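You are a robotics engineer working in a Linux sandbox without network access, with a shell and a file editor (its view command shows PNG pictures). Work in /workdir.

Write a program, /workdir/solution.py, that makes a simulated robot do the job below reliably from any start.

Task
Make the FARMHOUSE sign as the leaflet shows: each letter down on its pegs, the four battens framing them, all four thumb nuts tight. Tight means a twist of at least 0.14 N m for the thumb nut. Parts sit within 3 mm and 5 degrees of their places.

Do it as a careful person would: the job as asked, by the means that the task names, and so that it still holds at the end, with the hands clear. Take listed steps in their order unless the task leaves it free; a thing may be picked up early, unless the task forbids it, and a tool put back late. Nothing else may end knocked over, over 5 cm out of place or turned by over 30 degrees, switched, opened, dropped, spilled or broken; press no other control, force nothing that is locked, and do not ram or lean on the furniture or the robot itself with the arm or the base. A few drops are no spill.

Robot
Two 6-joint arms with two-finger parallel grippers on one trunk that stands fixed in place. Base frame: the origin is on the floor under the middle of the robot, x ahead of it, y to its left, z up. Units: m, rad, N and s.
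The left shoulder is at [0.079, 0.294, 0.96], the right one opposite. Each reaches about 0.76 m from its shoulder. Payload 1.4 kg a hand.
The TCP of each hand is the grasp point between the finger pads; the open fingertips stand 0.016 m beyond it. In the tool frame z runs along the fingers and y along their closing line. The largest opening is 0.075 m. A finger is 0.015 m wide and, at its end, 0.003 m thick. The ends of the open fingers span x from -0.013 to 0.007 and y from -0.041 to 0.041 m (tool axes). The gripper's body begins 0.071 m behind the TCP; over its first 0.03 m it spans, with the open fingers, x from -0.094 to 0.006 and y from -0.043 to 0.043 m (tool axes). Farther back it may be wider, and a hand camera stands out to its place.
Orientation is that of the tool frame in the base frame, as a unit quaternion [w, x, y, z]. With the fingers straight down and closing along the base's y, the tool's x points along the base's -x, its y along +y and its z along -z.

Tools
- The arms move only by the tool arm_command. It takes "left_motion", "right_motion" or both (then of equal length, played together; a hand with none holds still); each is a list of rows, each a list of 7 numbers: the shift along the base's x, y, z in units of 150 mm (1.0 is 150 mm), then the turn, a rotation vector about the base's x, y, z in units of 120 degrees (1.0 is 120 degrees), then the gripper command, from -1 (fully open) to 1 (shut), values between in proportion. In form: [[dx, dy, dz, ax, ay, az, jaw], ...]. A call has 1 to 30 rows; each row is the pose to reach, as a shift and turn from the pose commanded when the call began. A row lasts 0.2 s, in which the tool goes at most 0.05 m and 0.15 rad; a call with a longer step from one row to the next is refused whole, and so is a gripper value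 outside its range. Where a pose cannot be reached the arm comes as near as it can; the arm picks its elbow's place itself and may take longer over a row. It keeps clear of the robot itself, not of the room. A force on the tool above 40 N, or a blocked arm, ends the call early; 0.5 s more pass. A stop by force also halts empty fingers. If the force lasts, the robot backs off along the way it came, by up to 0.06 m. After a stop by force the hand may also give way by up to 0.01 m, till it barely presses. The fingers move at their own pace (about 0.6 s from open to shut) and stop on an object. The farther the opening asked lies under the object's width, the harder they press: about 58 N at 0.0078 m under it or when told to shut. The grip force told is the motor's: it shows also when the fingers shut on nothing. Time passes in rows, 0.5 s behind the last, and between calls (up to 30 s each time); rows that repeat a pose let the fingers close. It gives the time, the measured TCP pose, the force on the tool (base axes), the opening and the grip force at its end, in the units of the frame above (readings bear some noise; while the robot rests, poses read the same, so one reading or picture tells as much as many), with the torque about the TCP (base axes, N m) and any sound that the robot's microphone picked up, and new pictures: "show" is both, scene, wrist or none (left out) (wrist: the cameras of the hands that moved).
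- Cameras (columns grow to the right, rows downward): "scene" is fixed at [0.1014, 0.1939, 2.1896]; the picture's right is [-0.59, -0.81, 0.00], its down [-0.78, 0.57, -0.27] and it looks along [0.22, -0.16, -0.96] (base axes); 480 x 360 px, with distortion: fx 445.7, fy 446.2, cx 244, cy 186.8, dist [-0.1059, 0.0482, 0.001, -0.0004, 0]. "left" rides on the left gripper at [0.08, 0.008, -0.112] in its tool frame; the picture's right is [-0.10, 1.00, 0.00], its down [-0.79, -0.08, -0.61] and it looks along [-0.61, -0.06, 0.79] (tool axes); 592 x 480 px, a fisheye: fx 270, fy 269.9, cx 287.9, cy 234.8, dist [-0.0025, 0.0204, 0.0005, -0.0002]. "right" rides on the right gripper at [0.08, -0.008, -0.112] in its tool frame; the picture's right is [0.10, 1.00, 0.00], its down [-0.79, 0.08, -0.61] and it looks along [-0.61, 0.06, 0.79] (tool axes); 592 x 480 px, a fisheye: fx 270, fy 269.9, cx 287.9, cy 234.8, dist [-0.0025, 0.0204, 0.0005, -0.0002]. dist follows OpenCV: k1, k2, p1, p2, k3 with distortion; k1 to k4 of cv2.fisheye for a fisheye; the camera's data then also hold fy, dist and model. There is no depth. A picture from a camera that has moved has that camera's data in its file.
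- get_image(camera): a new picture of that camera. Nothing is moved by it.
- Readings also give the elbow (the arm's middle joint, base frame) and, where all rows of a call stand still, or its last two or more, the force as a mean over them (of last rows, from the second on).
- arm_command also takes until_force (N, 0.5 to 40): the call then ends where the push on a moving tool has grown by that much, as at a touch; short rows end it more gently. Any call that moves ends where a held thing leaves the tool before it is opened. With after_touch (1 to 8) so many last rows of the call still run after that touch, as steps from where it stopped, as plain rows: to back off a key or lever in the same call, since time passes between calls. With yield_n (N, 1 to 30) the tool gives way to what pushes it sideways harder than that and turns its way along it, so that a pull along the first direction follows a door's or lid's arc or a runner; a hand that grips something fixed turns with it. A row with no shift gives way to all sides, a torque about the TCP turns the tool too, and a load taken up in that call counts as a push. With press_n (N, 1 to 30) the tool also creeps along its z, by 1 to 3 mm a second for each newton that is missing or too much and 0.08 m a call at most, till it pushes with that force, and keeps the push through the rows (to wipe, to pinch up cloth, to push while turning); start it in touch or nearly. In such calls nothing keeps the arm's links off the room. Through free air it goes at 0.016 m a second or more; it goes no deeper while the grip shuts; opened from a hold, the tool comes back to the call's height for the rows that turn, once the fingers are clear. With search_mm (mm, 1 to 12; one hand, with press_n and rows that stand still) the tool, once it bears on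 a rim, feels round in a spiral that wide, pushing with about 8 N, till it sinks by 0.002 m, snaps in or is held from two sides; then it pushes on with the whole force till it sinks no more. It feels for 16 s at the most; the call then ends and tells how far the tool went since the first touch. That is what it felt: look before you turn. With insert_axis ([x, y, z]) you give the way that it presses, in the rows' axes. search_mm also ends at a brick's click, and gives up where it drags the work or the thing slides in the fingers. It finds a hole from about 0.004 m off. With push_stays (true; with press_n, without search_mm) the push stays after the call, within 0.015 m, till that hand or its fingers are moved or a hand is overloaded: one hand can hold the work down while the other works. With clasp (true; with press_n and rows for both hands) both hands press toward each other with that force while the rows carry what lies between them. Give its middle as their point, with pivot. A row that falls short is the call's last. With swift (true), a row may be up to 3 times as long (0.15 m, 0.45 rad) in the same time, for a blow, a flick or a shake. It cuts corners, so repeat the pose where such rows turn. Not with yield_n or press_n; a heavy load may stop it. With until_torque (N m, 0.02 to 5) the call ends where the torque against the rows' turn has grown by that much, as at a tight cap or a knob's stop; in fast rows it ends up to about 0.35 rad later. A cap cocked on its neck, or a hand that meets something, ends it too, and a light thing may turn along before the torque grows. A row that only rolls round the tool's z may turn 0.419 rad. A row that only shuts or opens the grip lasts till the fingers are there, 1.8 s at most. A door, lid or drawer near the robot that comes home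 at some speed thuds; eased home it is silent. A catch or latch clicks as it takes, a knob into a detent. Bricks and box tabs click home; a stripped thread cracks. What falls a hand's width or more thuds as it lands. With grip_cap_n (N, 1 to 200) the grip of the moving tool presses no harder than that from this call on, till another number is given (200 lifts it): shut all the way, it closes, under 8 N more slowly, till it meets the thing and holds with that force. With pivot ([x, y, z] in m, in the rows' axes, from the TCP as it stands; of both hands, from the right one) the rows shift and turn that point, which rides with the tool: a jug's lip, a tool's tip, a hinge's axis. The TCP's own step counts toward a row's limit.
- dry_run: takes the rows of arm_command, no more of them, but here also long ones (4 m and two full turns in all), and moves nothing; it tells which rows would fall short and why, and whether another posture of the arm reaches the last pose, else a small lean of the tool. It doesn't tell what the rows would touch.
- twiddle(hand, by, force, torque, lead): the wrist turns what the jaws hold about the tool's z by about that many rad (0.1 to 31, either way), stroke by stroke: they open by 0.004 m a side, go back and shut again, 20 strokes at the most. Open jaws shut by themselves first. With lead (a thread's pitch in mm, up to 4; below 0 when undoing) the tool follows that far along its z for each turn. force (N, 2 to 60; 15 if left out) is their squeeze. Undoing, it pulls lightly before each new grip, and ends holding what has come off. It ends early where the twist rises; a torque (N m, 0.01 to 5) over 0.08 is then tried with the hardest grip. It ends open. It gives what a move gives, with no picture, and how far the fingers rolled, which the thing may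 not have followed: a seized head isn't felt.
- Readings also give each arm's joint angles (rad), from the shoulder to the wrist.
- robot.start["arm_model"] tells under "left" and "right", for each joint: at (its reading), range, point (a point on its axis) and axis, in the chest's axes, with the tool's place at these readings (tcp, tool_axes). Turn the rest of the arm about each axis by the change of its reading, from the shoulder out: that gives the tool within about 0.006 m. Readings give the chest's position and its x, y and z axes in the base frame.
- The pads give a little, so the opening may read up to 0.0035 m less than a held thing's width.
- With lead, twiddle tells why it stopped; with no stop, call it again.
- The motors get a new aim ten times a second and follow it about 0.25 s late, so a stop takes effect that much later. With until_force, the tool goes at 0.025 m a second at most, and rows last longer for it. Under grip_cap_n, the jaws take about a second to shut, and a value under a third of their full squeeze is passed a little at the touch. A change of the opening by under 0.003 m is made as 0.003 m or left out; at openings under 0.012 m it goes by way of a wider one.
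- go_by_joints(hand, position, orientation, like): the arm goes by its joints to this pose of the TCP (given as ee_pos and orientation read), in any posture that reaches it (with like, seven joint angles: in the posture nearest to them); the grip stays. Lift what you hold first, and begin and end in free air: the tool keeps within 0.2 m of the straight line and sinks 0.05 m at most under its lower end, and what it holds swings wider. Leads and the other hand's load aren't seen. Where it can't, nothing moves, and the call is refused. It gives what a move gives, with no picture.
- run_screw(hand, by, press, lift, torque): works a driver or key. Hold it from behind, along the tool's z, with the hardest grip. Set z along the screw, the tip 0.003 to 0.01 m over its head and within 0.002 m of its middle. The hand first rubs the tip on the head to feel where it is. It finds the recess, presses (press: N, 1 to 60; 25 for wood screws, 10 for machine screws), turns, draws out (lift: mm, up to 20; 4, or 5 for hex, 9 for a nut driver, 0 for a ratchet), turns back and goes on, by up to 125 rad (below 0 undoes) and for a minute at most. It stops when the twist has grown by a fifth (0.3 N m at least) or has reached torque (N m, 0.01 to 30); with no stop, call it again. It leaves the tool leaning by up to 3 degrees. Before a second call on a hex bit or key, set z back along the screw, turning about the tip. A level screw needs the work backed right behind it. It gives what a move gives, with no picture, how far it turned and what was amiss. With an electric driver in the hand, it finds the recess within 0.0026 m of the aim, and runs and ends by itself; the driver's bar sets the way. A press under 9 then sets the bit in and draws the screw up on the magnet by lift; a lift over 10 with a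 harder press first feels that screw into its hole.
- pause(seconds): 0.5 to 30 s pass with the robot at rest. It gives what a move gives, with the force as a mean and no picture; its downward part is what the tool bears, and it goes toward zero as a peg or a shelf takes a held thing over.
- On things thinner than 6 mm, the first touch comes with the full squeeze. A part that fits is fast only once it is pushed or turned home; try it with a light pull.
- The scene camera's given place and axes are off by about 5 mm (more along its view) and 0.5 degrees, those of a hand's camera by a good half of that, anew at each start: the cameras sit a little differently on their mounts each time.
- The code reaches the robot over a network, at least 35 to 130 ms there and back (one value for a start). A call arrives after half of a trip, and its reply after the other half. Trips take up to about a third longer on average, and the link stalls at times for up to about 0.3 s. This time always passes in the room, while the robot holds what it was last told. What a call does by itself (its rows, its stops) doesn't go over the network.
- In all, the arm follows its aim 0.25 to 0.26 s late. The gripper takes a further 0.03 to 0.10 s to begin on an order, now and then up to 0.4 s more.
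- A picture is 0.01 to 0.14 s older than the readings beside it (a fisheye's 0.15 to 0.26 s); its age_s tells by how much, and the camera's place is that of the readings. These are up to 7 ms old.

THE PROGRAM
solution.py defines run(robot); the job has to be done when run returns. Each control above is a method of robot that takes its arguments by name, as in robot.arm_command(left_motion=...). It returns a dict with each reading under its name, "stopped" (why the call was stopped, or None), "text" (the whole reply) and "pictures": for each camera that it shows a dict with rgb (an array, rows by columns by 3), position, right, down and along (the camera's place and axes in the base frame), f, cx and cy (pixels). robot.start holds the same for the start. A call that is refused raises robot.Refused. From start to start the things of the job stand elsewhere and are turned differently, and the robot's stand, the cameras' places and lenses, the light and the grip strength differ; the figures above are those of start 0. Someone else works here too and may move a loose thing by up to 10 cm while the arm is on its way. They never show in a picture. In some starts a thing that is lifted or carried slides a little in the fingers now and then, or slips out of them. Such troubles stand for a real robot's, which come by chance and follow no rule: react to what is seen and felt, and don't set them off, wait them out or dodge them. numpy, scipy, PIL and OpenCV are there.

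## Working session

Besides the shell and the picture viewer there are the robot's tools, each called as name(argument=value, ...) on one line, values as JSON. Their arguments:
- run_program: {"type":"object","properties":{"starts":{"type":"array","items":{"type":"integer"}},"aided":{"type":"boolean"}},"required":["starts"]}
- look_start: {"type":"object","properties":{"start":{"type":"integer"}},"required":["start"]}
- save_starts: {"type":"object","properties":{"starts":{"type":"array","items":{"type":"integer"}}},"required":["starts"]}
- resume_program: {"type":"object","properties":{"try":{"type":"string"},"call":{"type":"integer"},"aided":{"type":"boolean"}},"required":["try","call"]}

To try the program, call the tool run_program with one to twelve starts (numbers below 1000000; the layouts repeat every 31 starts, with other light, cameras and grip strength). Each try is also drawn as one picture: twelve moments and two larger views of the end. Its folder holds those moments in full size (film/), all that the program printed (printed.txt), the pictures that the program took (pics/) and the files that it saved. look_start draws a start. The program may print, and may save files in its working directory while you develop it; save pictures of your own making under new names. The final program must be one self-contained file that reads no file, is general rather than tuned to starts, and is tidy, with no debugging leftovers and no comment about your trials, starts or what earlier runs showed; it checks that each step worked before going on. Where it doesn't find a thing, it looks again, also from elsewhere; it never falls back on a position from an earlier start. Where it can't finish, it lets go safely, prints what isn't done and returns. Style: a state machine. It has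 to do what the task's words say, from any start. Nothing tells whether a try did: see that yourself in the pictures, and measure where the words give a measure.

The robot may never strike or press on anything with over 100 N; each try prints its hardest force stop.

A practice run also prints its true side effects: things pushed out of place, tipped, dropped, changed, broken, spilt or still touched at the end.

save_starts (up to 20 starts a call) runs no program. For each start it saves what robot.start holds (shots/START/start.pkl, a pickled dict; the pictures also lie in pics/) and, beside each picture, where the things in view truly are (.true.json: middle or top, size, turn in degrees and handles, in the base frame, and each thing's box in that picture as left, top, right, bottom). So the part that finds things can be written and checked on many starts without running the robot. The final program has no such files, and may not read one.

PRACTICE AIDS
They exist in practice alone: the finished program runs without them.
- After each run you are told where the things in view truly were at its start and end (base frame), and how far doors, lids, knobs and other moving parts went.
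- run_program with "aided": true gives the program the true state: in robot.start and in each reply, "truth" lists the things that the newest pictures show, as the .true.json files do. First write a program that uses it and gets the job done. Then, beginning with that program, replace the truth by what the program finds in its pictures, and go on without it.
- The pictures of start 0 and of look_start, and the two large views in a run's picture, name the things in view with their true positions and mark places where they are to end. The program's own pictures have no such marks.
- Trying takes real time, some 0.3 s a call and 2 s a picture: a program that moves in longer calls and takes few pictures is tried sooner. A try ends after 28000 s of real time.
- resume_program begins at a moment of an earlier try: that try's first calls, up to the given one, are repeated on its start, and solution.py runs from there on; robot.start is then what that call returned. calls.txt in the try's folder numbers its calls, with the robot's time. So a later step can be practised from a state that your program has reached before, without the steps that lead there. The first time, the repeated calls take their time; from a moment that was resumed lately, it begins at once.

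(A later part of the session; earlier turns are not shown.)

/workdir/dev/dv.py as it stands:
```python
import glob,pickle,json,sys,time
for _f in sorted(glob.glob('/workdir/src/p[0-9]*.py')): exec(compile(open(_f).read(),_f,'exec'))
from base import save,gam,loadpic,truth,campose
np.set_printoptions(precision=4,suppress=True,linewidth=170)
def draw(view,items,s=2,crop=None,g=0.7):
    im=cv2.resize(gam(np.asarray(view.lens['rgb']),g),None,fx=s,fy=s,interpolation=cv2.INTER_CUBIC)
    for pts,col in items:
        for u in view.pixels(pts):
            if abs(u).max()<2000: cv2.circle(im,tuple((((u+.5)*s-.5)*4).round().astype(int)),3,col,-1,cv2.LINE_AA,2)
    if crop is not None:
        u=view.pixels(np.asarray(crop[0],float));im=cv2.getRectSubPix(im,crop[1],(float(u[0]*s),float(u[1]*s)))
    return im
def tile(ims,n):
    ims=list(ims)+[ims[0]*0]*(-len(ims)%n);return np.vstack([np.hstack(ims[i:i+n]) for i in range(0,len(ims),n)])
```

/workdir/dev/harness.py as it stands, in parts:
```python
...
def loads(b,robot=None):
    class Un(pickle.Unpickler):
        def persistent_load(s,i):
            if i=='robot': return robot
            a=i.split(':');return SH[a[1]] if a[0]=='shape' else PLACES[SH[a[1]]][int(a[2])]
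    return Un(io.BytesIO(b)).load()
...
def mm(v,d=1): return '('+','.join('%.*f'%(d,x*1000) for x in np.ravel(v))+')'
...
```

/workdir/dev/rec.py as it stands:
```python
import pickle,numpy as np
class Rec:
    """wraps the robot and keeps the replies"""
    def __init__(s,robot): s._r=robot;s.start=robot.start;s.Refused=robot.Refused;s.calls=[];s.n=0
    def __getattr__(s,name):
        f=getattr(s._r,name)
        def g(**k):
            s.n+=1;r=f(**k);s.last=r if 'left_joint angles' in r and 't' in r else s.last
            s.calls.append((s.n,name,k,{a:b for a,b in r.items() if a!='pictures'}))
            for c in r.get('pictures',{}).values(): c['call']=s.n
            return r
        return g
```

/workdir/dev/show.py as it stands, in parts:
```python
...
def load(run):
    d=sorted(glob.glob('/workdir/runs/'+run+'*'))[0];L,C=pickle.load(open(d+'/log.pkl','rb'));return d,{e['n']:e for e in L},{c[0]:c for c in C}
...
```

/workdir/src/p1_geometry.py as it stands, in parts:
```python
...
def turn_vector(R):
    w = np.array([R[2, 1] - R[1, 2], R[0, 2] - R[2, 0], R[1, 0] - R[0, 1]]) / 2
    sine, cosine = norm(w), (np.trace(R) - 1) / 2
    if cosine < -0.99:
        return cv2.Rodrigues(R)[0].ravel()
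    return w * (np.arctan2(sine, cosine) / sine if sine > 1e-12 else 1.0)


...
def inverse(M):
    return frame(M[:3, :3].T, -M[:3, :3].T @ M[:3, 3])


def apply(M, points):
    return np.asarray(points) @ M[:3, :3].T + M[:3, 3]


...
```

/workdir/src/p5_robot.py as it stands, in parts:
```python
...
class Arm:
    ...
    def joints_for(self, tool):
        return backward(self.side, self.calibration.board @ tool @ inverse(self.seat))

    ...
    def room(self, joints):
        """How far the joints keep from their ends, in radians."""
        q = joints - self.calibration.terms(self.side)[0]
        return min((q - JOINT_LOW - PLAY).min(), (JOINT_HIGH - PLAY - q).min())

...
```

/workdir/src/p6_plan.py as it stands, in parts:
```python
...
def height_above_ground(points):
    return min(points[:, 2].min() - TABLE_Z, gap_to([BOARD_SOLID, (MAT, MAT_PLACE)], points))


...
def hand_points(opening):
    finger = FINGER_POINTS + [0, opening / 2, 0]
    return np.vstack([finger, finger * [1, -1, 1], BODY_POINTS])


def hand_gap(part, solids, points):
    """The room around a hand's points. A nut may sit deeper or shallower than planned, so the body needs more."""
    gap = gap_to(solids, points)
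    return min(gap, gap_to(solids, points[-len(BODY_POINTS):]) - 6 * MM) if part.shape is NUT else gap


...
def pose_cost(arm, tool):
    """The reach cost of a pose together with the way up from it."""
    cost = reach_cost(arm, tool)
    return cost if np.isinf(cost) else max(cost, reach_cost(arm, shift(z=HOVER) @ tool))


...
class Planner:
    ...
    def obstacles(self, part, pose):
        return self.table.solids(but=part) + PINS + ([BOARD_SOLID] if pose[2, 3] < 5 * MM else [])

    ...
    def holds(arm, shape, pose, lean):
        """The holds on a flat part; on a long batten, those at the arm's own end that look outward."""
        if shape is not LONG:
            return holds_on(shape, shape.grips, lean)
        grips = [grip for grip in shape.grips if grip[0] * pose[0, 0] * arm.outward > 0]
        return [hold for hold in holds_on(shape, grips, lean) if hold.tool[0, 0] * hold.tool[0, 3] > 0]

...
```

```bash
cd /workdir; t(){ awk -v a=$2 -v b=$3 '/^[a-z_]+ [0-9]+ t/{n=$2} n>=a&&n<=b' runs/031_start$1/trace.txt | grep -v "^at_tips\|^recover\|^let_go\|^choose\|^vet" | cut -c1-150; }; t 74 62 84 | grep -v "^ *see"; t 65 139 184 | grep -v "^ *see"; cat src/p3_view.py
```

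```text
align 64 t128 rt215 
    fit short batten 0.99/104 (-3.2,-0.9,38.4) (-2.2,-0.9,39.4) tilt1.5
    fit short batten 1.00/105 (1.8,1.6,33.1) (1.1,1.6,33.3) tilt0.6
    fit short batten 0.98/103 (0.7,3.5,33.4) (0.9,3.5,32.7) tilt0.5
insert 69 t131 rt225 
rub 70 t133 rt231 
retry 78 t168 rt351 
align 79 t169 rt354 
    fit short batten 1.00/105 (-0.9,-1.0,39.2) (-0.5,-1.0,39.3) tilt0.2
    fit short batten 0.97/102 (-1.1,2.5,32.0) (-0.8,2.5,32.5) tilt0.2
insert 82 t171 rt360 
rub 83 t173 rt366 
carry 139 t225 rt440 
    fit long batten 0.95/71 (0.3,0.0,0.7) tilt22.8
    fit long batten 1.00/66 (1.5,-0.2,0.3) tilt22.1
align 143 t230 rt451 
    fit long batten 0.95/71 (-1.8,-1.7,44.3) tilt3.9
    fit long batten 0.97/66 (-1.5,-1.2,44.0) tilt0.2
    fit long batten 0.99/76 (0.2,-0.1,23.8) tilt1.6
    fit long batten 0.96/67 (0.8,-0.9,23.3) tilt1.6
insert 148 t233 rt462 
rub 149 t236 rt468 
retry 157 t272 rt681 
align 158 t273 rt695 
    fit long batten 0.95/55 (0.9,-0.3,0.1) tilt0.9
    fit long batten 0.97/66 (0.5,2.2,21.3) tilt0.9
insert 160 t273 rt702 
rub 161 t276 rt717 
retry 169 t311 rt991 
align 170 t313 rt1002 
    fit long batten 1.00/31 (0.2,-0.3,1.1) tilt1.8
    fit long batten 1.00/70 (-0.0,1.1,21.1) tilt1.8
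    fit long batten none
!! Lost the long batten does not show where it should be 174
PRINT align: the long batten does not show where it should be
put_back 174 t315 rt1023 
# ---------------------------------------------------------------- pictures

def sample(image, pixels):
    grid = pixels.astype(np.float32).reshape(len(pixels), -1, 2)
    values = cv2.remap(image, grid[..., 0], grid[..., 1], cv2.INTER_CUBIC)
    return values.reshape(pixels.shape[:-1] + image.shape[2:])


class Fit:
    """A pose found in a picture, with the share of its edges that agree and their number."""

    def __init__(self, pose, share=0.0, count=0, information=None, closeness=0.0):
        self.pose, self.share, self.count, self.information = pose, share, count, information
        self.closeness = closeness

    @property
    def merit(self):
        """Edges that agree, less twice those that do not."""
        return self.count * (3 - 2 / max(self.share, 0.01))


class View:
    """A picture of a hand camera, with the pose of the tool that carries the camera."""

    def __init__(self, picture, tool, mount, opening, gains):
        self.lens = picture
        self.tool, self.mount, self.opening = tool, mount, opening
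        self.rgb = cv2.GaussianBlur(np.asarray(picture["rgb"], np.float32), (0, 0), 0.6) * np.float32(gains)
        self.level = cv2.GaussianBlur(self.rgb.mean(2), (0, 0), 1.5) + 15

    @property
    def camera(self):
        return self.tool @ self.mount

    @property
    def eye(self):
        return self.camera[:3, 3]

    def project(self, points):
        """Pixels of points in the camera's frame."""
        k = self.lens["dist"]
        off = np.hypot(points[..., 0], points[..., 1]) + 1e-12
        angle = np.arctan2(off, points[..., 2])
        a2 = angle * angle
        scale = angle * (1 + a2 * (k[0] + a2 * (k[1] + a2 * (k[2] + a2 * k[3])))) / off
        return np.stack([points[..., 0] * scale * self.lens["f"] + self.lens["cx"],
                         points[..., 1] * scale * self.lens["fy"] + self.lens["cy"]], -1)

    def pixels(self, points):
        return self.project(apply(inverse(self.camera), points))

    def inside(self, pixels, margin=4):
        rows, columns = self.rgb.shape[:2]
        u, v = pixels[..., 0], pixels[..., 1]
        return ((u > margin) & (u < columns - margin) & (v > margin) & (v < rows - margin)
                & (np.hypot(u - self.lens["cx"], v - self.lens["cy"]) < 1.11 * self.lens["f"] - margin))

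    def past_fingers(self, points, margin=0.01):
        """Which points, in the tool's frame, the hand does not hide."""
        eye = self.mount[:3, 3]

        def bearing(p):
            d = p - eye
            return np.arctan2(-d[..., 0], d[..., 2]), d[..., 1] / (np.hypot(d[..., 0], d[..., 2]) + 1e-9)

        ahead, across = bearing(points)
        free = ahead < 50 * DEG
        for sign in (1, -1):
            lines = [bearing((line * MM + [0, self.opening / 2, 0]) * [1, sign, 1])
                     for line in (FINGER_BACK, FINGER_PAD, FINGER_BACK * [1, 0, 1])]
            spans = np.array([np.interp(ahead, *line) for line in lines])
            beyond = np.maximum(sign * points[..., 1], sign * eye[1]) > self.opening / 2 - 2 * MM
            free &= ~(beyond & (ahead > lines[0][0][0] - margin) & (across > spans.min(0) - margin)
                      & (across < spans.max(0) + margin))
        return free

    def shows(self, points, solids=()):
        """Which points lie in the picture, hidden neither by the hand nor by (shape, pose) solids."""
        seen = self.inside(self.pixels(points)) & self.past_fingers(apply(inverse(self.tool), points))
        for shape, pose in solids:
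            which = np.flatnonzero(seen)
            start, eye = apply(inverse(pose), points[which]), apply(inverse(pose), self.eye)
            way = unit(eye - start)
            reach = shape.radius + shape.height
            near = norm(np.cross(start, way), axis=1) < reach
            which, start, way = which[near], start[near], way[near]
            rise = np.where(np.abs(way[:, 2]) < 0.2, 0.2, way[:, 2])
            heights = np.linspace(-0.5, 0.5, 9) * shape.height
            along = np.maximum((heights - start[:, 2:]) / rise[:, None], 0)
            seen[which] = shape.gap(start[:, None] + along[..., None] * way[:, None]).min(1) > 1.5 * MM
        return seen

    def visible_edges(self, edges, pose, solids=()):
        """The edges of a thing at a pose that are in sight; edges is a function of the eye's place."""
        own = edges(apply(inverse(pose), self.eye))
        return own[self.shows(apply(pose, own[:, :3]), solids)]

    def search(self, edges, X, reach):
        """Looks across each edge, at X in the camera's frame, for the step in its channel."""
        points = apply(X, edges[:, :3])
        at = self.project(points)
        along = unit(self.project(points + 1e-4 * edges[:, 3:6] @ X[:3, :3].T) - at)
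        across = np.c_[-along[:, 1], along[:, 0]]
        steps = np.arange(-reach - 1.5, reach + 1.6, 0.5)
        lines = at[:, None] + steps[None, :, None] * across[:, None]
        colours = sum(sample(self.rgb, lines + offset * along[:, None]) for offset in (-1, 0, 1)) / 3
        change, steps = colours[:, 4:] - colours[:, :-4], steps[2:-2]
        channels = edges[:, 6].astype(int)
        slope = np.einsum("nsc,nc->ns", change, CHANNELS[channels])
        slope[channels == ANY] = norm(change[channels == ANY] @ ANY_CHANGE.T, axis=2)
        peak = (slope[:, 1:-1] >= slope[:, :-2]) & (slope[:, 1:-1] >= slope[:, 2:])
        merit = np.where(peak, slope[:, 1:-1], 0) * np.exp(-0.5 * (steps[1:-1] / reach) ** 2)
        best, row = merit.argmax(1) + 1, np.arange(len(edges))
        a, b, c = slope[row, best - 1], slope[row, best], slope[row, best + 1]
        offset = steps[best] + np.clip(0.25 * (a - c) / np.minimum(a - 2 * b + c, -1e-6), -0.5, 0.5)
        found = at + offset[:, None] * across
        contrast = b / np.maximum(sample(self.level, found[:, None])[:, 0], 15)
        weight = np.clip(contrast / 0.12, 0, 1) * (contrast > 0.04) * peak[row, best - 1] * self.inside(found)
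        return found, across, weight

    def align(self, edges, X, prior, reaches, start=None):
        """Moves edges from X in the camera's frame onto the picture; prior weighs the move."""
        pose = X if start is None else start
        if len(edges) < 8:
            return Fit(pose, information=np.zeros((6, 6)))
        points = edges[:, :3]
        families = edges[:, 6:7] == np.unique(edges[:, 6])
        swell = np.zeros(families.shape[1])
        stiffness = np.diag(np.r_[np.zeros(6), np.full(len(swell), 4.0)])
        stiffness[:6, :6] = prior
        for reach in reaches:
            found, across, weight = self.search(edges, pose, reach)
            for step in range(3):
                seen = apply(pose, points)
                at = self.project(seen)
                slopes = np.stack([((self.project(seen + 1e-5 * axis) - at) * across).sum(1) / 1e-5
                                   for axis in pose[:3, :3].T], 1)
                J = np.c_[slopes, np.cross(points, slopes), families]
                error = ((found - at) * across).sum(1) - families @ swell
                spread = max(0.4, 0.35 * reach * 0.65 ** step)
                w = weight / (1 + (error / spread) ** 2) ** 1.5 / max(0.7, spread) ** 2
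                H = J.T @ (J * w[:, None])
                d = np.linalg.solve(H + stiffness, J.T @ (w * error) - stiffness @ np.r_[six(inverse(X) @ pose), swell])
                pose, swell = pose @ small(d), swell + d[6:]
        agree = (np.abs(error) < 0.9) & (weight > 0)
        information = H[:6, :6] - H[:6, 6:] @ np.linalg.solve((H + stiffness)[6:, 6:], H[6:, :6])
        return Fit(pose, agree.mean(), int(agree.sum()), information, np.mean(weight / (1 + (error / 0.5) ** 2)))

    def fit(self, edges, pose, spread, reaches, solids=(), start=None):
        """Fits edges near a pose; spread is its doubt, in its own axes."""
        to_camera = inverse(self.camera)
        prior = np.diag(1 / np.square(spread))
        fit = Fit(pose if start is None else start)
        for part in (reaches[:-2], reaches[-2:]):
            if len(part):
                shown = self.visible_edges(edges, fit.pose, solids)
                fit = self.align(shown, to_camera @ pose, prior, part, to_camera @ fit.pose)
                fit.pose = self.camera @ fit.pose
        return fit

    def from_above(self, xs, ys, z):
        """The picture laid onto a level grid, and where that grid is in sight."""
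        x, y = np.meshgrid(xs, ys)
        points = np.stack([x, y, np.full_like(x, z)], -1)
        pixels = self.pixels(points)
        seen = self.inside(pixels) & self.past_fingers(apply(inverse(self.tool), points), 0.02)
        return sample(self.rgb, pixels), seen
```

```bash
cd /workdir/dev; cat > pl7.py <<'E'
from show import *
from harness import loads
d,L,C=load('031_start67');CK=pickle.load(open(d+'/ck.pkl','rb'))
j=loads(CK[125][3]);pl=j.plan;print(CK[125][2])
for arm,g in j.cell.held.items():
    for nm,t in(('plan',pl.holds[arm].tool),('real',inverse(g))):
        tool=pl.goal@t;q=arm.joints_for(tool);pts=apply(tool,hand_points(arm.opening+2*MM))
        print(arm.side,nm,mm(t[:3,3]),np.round(turn_vector(t[:3,:3]@pl.holds[arm].tool[:3,:3].T)/DEG,1),'q',np.round(q/DEG),'room %.3f'%arm.room(q),pose_cost(arm,tool),'gap %.1f'%(1e3*hand_gap(pl.part,j.planner.obstacles(pl.part,pl.goal),pts)),'h %.1f'%(1e3*height_above_ground(pts)))
E
python3 pl7.py; cd ..; t(){ awk -v a=$2 -v b=$3 '/^[a-z_]+ [0-9]+ t/{n=$2} n>=a&&n<=b' runs/031_start$1/trace.txt | grep -v "^at_tips\|^recover\|^let_go\|^choose\|^vet" | cut -c1-150; }; t 85 160 227; cd dev;  python3 show.py "at=(0,0,0.0)" "size=(640,500)" s=2 cols=3 031_start85 164 184 185 211 212 219
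```

```text
put_back
left plan (-246.7,0.0,11.4) [0. 0. 0.] q [ -4.  64. -36. -29.  -9. -84.] room 0.377 0.781627430130811 gap 15.5 h 3.5
left real (-247.5,-0.2,9.6) [-1.9 -0.2 -0. ] q [ -4.  66. -41. -25. -10. -84.] room 0.289 1.162149011473606 gap 15.4 h 1.4
right plan (250.0,-0.0,11.6) [0. 0. 0.] q [  4.  71. -50. -23.  30.  87.] room 0.144 3.231351061669886 gap 15.5 h 3.5
right real (249.7,0.0,9.2) [-1.7  0.3 -0.4] q [  4.  75. -57. -18.  30.  87.] room 0.023 inf gap 14.7 h 0.8
approach 160 t285 rt584 long batten  cost6.9 at(-48,102,-1) yaw1 tilt0 left w20 o48 p-0 l24 right w20 o48 p18 l-24
  see 163 l 0.79/178 (-0.2,1.9,-0.1) o48.0
    fit long batten none
!! Lost the long batten does not show where it should be 163
PRINT approach: the long batten does not show where it should be
seek 165 t300 rt598 
  see 168 l 0.84/852 (0.1,1.9,-0.6) o48.0
  see 170 l 0.93/935 (-0.8,0.8,0.8) o48.0
  see 172 l 0.92/948 (0.9,1.0,-0.7) o48.0
approach 180 t319 rt643 long batten  cost5.0 at(-10,108,-1) yaw2 tilt6 left w20 o36 p9 l30 right w20 o36 p9 l-30
  see 184 l 0.70/160 (0.4,0.9,0.0) o36.0
    fit long batten 0.96/129 (-0.9,-1.9,-0.6) tilt0.4
  see 185 r 0.74/188 (-0.9,4.2,-1.0) o36.0
    fit long batten 0.97/138 (-2.5,2.0,-5.1) tilt12.4
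  see 187 l 0.76/152 (-0.1,0.5,-0.1) o36.0
    fit long batten 0.99/143 (0.9,-0.8,-0.5) tilt0.2
  see 188 r 0.69/138 (-0.8,0.9,-2.4) o36.0
    fit long batten 0.99/162 (0.5,-4.4,4.2) tilt0.4
grip 191 t337 rt694 
    move 193 (1.5,5.9,16.7) F[-0.3, 0.0, 14.5] (-1.6,8.4,15.8) F[-6.2, -0.5, 9.9]
!! Trouble the fingers stand on the long batten 193
PRINT grip: the fingers stand on the long batten
approach 203 t346 rt750 long batten  cost5.1 at(-12,106,-1) yaw2 tilt0 left w20 o48 p27 l24 right w20 o48 p27 l-24
  see 206 l 0.87/364 (-0.5,-0.3,-0.6) o48.0
    fit long batten 0.95/87 (0.7,4.8,-1.2) tilt7.4
  see 207 r 0.82/363 (-0.1,1.6,-0.8) o48.0
    fit long batten 0.90/125 (-0.3,3.7,-0.9) tilt6.4
  see 209 l 0.82/178 (-1.2,-0.1,0.1) o48.0
    fit long batten 0.89/143 (1.8,-1.8,-1.2) tilt0.5
  see 210 r 0.76/174 (0.6,0.7,-0.2) o48.0
    fit long batten 0.99/156 (-0.6,-1.8,0.5) tilt0.7
grip 212 t360 rt796 
    move 214 (-1.2,1.8,4.5) F[-0.4, -0.7, 8.9] (0.5,0.6,0.3) F[1.8, 0.1, 7.5]
    move 217 (0.6,-1.2,-3.2) F[0.3, -0.6, -4.0] (-1.3,-4.5,-4.2) F[1.3, -0.1, -3.9]
carry 217 t372 rt870 
  see 218 l 0.86/322 (-0.2,-1.2,-1.3) o18.7
    fit long batten none
!! Lost the long batten does not show where it should be 218
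PRINT carry: the long batten does not show where it should be
put_back 218 t372 rt873 
seek 227 t388 rt943 
  see 231 l 0.85/761 (-0.7,0.3,-0.8) o29.0
  see 233 l 0.93/891 (-0.4,-0.4,0.6) o29.0
  see 235 l 0.90/896 (0.3,-0.1,-0.7) o29.0Traceback (most recent call last):
  File "/workdir/dev/show.py", line 22, in <module>
    else: ims.append(overlay(run,int(a),s,size,at,dots,g))
                     ~~~~~~~^^^^^^^^^^^^^^^^^^^^^^^^^^^^^
  File "/workdir/dev/show.py", line 12, in overlay
    v,e=view(run,n);it=[]
        ~~~~^^^^^^^
  File "/workdir/dev/show.py", line 9, in view
    d,L,F=cache[run];e=L[n];c=loadpic(F[n]);v=View(c,e['tool'],e['mount'],e['opening'],np.ones(3) if e['gains'] is None else e['gains']);return v,e
                       ~^^^
KeyError: 164
```

```bash
cd /workdir/dev;  python3 show.py "at=(0,0,0.0)" "size=(640,500)" s=2 cols=3 031_start85 163 187 188 209 210 218
```

```text
(no output)
```

View /workdir/v/o.png

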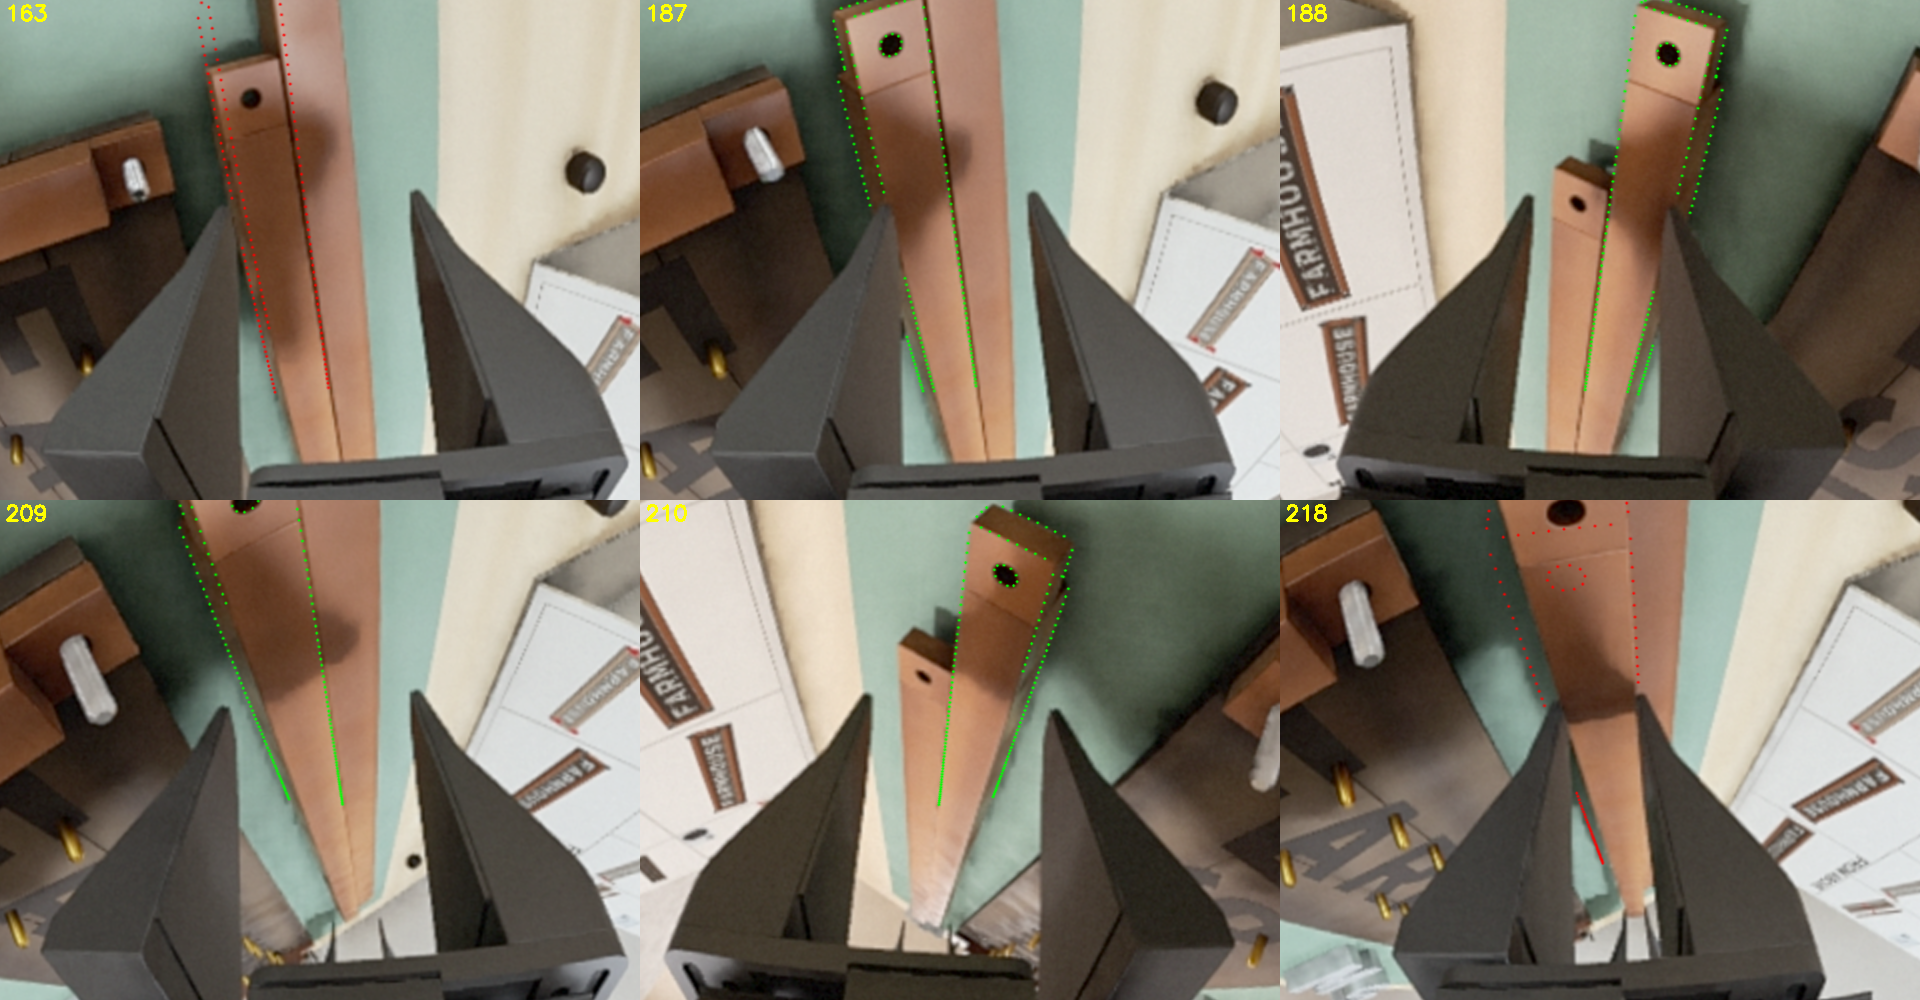

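```bash
cd /workdir/dev;  python3 show.py "at=(0,0,0.03)" "size=(640,520)" s=1.5 cols=3 031_start39 86 100 120 163 173 183; sed -n 140,175p ../src/p4_find.py; sed -n 224,242p ../src/p2_shapes.py; grep -n "def resting" -B2 -A32 ../src/p*.py | cut -d- -f3- | cut -c1-150; grep -n "def lying" -A14 ../src/p*.py | cut -d- -f3-
```

```text
def fit_nut(view, pose, solids=(), reaches=(8, 5, 3, 2, 2)):
    """Fits a nut that lies about as at a pose."""
    rolls = 0.15 if 20 * DEG < tilt_of(pose) < 160 * DEG else 0.01
    level = frame(at=pose[:3, 3])
    turned = inverse(level) @ pose
    fit = view.fit(lambda eye: moved(NUT.edges(eye @ turned[:3, :3]), turned), level,
                   [7 * MM, 7 * MM, 1.8 * MM, 0.02, 0.02, rolls], reaches, solids)
    fit.pose = fit.pose @ turned
    return fit


def fit_nut_nearby(view, pose, solids=()):
    """Fits a nut at a pose or at the darkest round spot near it; its top may shine, so also above that spot."""
    centre = pose[:3, 3]
    ahead = unit(view.eye - centre)
    right = unit(np.cross(UP, ahead) + 1e-9)
    steps, above = np.arange(-34, 35) * MM, np.cross(ahead, right)
    points = centre + steps[:, None] * right + steps[:, None, None] * above
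    radii = np.hypot(*np.mgrid[-15:16, -15:16])
    around, within = np.abs(radii - 14) < 1.5, radii < 9.5
    score = cv2.matchTemplate(np.log(np.maximum(sample(view.level, view.pixels(points)), 15)),
                              np.float32(around / around.sum() - within / within.sum()), cv2.TM_CCORR)
    column, row = cv2.minMaxLoc(score)[3]
    spots = points[row + 15, column + 15] + np.outer([0, 3 * MM, 6 * MM], above)
    spots += (spots - view.eye) * (centre[2] - spots[:, 2:]) / (spots - view.eye)[:, 2:]
    return max((fit_nut(view, frame(pose[:3, :3], at), solids, (6, 4, 3, 2, 2)) for at in (centre, *spots)),
               key=lambda fit: fit.closeness)


def fit_nut_all_ways(view, centre, solids=()):
    """Fits a nut near a point in each of the ways in which it can lie."""
    centre = fit_nut_nearby(view, frame(at=centre), solids).pose[:3, 3]
    return [fit_nut(view, frame(turn(UP * yaw) @ turn([0, tilt, 0]), centre), solids, (5, 3, 2, 2))
            for tilt in NUT.TILTS for yaw in ([0] if tilt in (0, np.pi) else np.arange(0, 360, 20) * DEG)]

    def edges(self, eye):
        """Outer edges where one face shows, and creases where a side shows below a top."""
        edges, left, right = self.corners[:, :7].copy(), self.corners[:, 7:10], self.corners[:, 10:]
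        sight = unit(eye - edges[:, :3])
        on_left, on_right = (left * sight).sum(1), (right * sight).sum(1)
        outer = (on_left * on_right < 0) & ~self.crossed(edges[:, :3], -sight)
        crease = (np.minimum(on_left, on_right) > 0.15) & (np.maximum(left[:, 2], right[:, 2]) > 0.5)
        edges[np.where(crease, right[:, 2] > 0.5, on_right > 0), 3:6] *= -1
        edges[crease, 6] = DIM
        edges = np.vstack([edges[outer | crease], self.bores])
        return edges[~self.crossed(edges[:, :3], unit(eye - edges[:, :3]))]

    def close_edges(self, eye):
        edges = super().close_edges(eye)
        return edges[np.abs(edges[:, 0] - eye[0]) < 0.25]


SHORT = Batten("short batten", BOARD_WIDTH, True, [(0, 0, 90, BATTEN_WIDTH)])
LONG = Batten("long batten", BOARD_LENGTH, False, [(x, 0, 90, BATTEN_WIDTH) for x in (245, -245, 225, -225)])


../src/p2_shapes.py:298:def resting(shape, pose, eye=None):
    """The pose in which a part lies squarely on its floor, if it nearly does; it keeps its line of sight."""
    centre, tilt = pose[:3, 3], tilt_of(pose)
    stable = NUT.TILTS[np.abs(NUT.TILTS - tilt).argmin()] if shape is NUT else 0.0
    R = turn(unit(np.cross(UP, pose[:3, 2])) * (stable - tilt)) @ pose[:3, :3]
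    rest = lying(shape, R, centre, UP if eye is None else eye - centre)
    return pose if abs(rest[2, 3] - centre[2]) > 13 * MM or (shape is not NUT and tilt > 4 * DEG) else rest


def post_edges(feet, radius, low, high, channel, eye):
    """The two sides of upright round posts, as they show from the eye."""
    rows = []
    for foot in feet:
        toward = unit((eye - foot) * [1, 1, 0])
        across = np.cross(UP, toward)
        for z in np.arange(low, high, 2 * MM):
            for sign in (1, -1):
                rows.append(np.r_[foot + sign * radius * across + z * UP, sign * UP, channel])
    return np.array(rows)


# One finger in the tool's frame, with the jaws shut: the outer edge on the camera's side, and the
# far edge of its pad.
FINGER_BACK = np.array([(6.5, 2.0, 15.6), (6.5, 2.9, 12), (6.5, 4.9, 0), (6.5, 7, -12), (6.5, 12.9, -26),
                        (6.5, 18.2, -38), (6.5, 24, -56)])
FINGER_PAD = np.array([(4.5, 0, 16), (-4.5, 0, 16), (-8.5, 0, 13), (-21.5, 0.4, -0.5), (-35.5, 1.3, -16),
                       (-52, 2.2, -34)])


def finger_edges(opening):
    rows = []
    for sign in (1, -1):
        for line, way in ((FINGER_BACK[:-1], -sign), (FINGER_PAD[:-1], sign)):
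../src/p2_shapes.py:290:def lying(shape, R, point, way=UP):
    """The pose, turned by R, in which a part touches its floor, on a line through a point."""
    def at(floor):
        return point + way * (floor - (shape.rim @ R[2]).min() - point[2]) / way[2]

    return frame(R, at(floor_at(at(MAT_Z))))


def resting(shape, pose, eye=None):
    """The pose in which a part lies squarely on its floor, if it nearly does; it keeps its line of sight."""
    centre, tilt = pose[:3, 3], tilt_of(pose)
    stable = NUT.TILTS[np.abs(NUT.TILTS - tilt).argmin()] if shape is NUT else 0.0
    R = turn(unit(np.cross(UP, pose[:3, 2])) * (stable - tilt)) @ pose[:3, :3]
    rest = lying(shape, R, centre, UP if eye is None else eye - centre)
    return pose if abs(rest[2, 3] - centre[2]) > 13 * MM or (shape is not NUT and tilt > 4 * DEG) else rest
```

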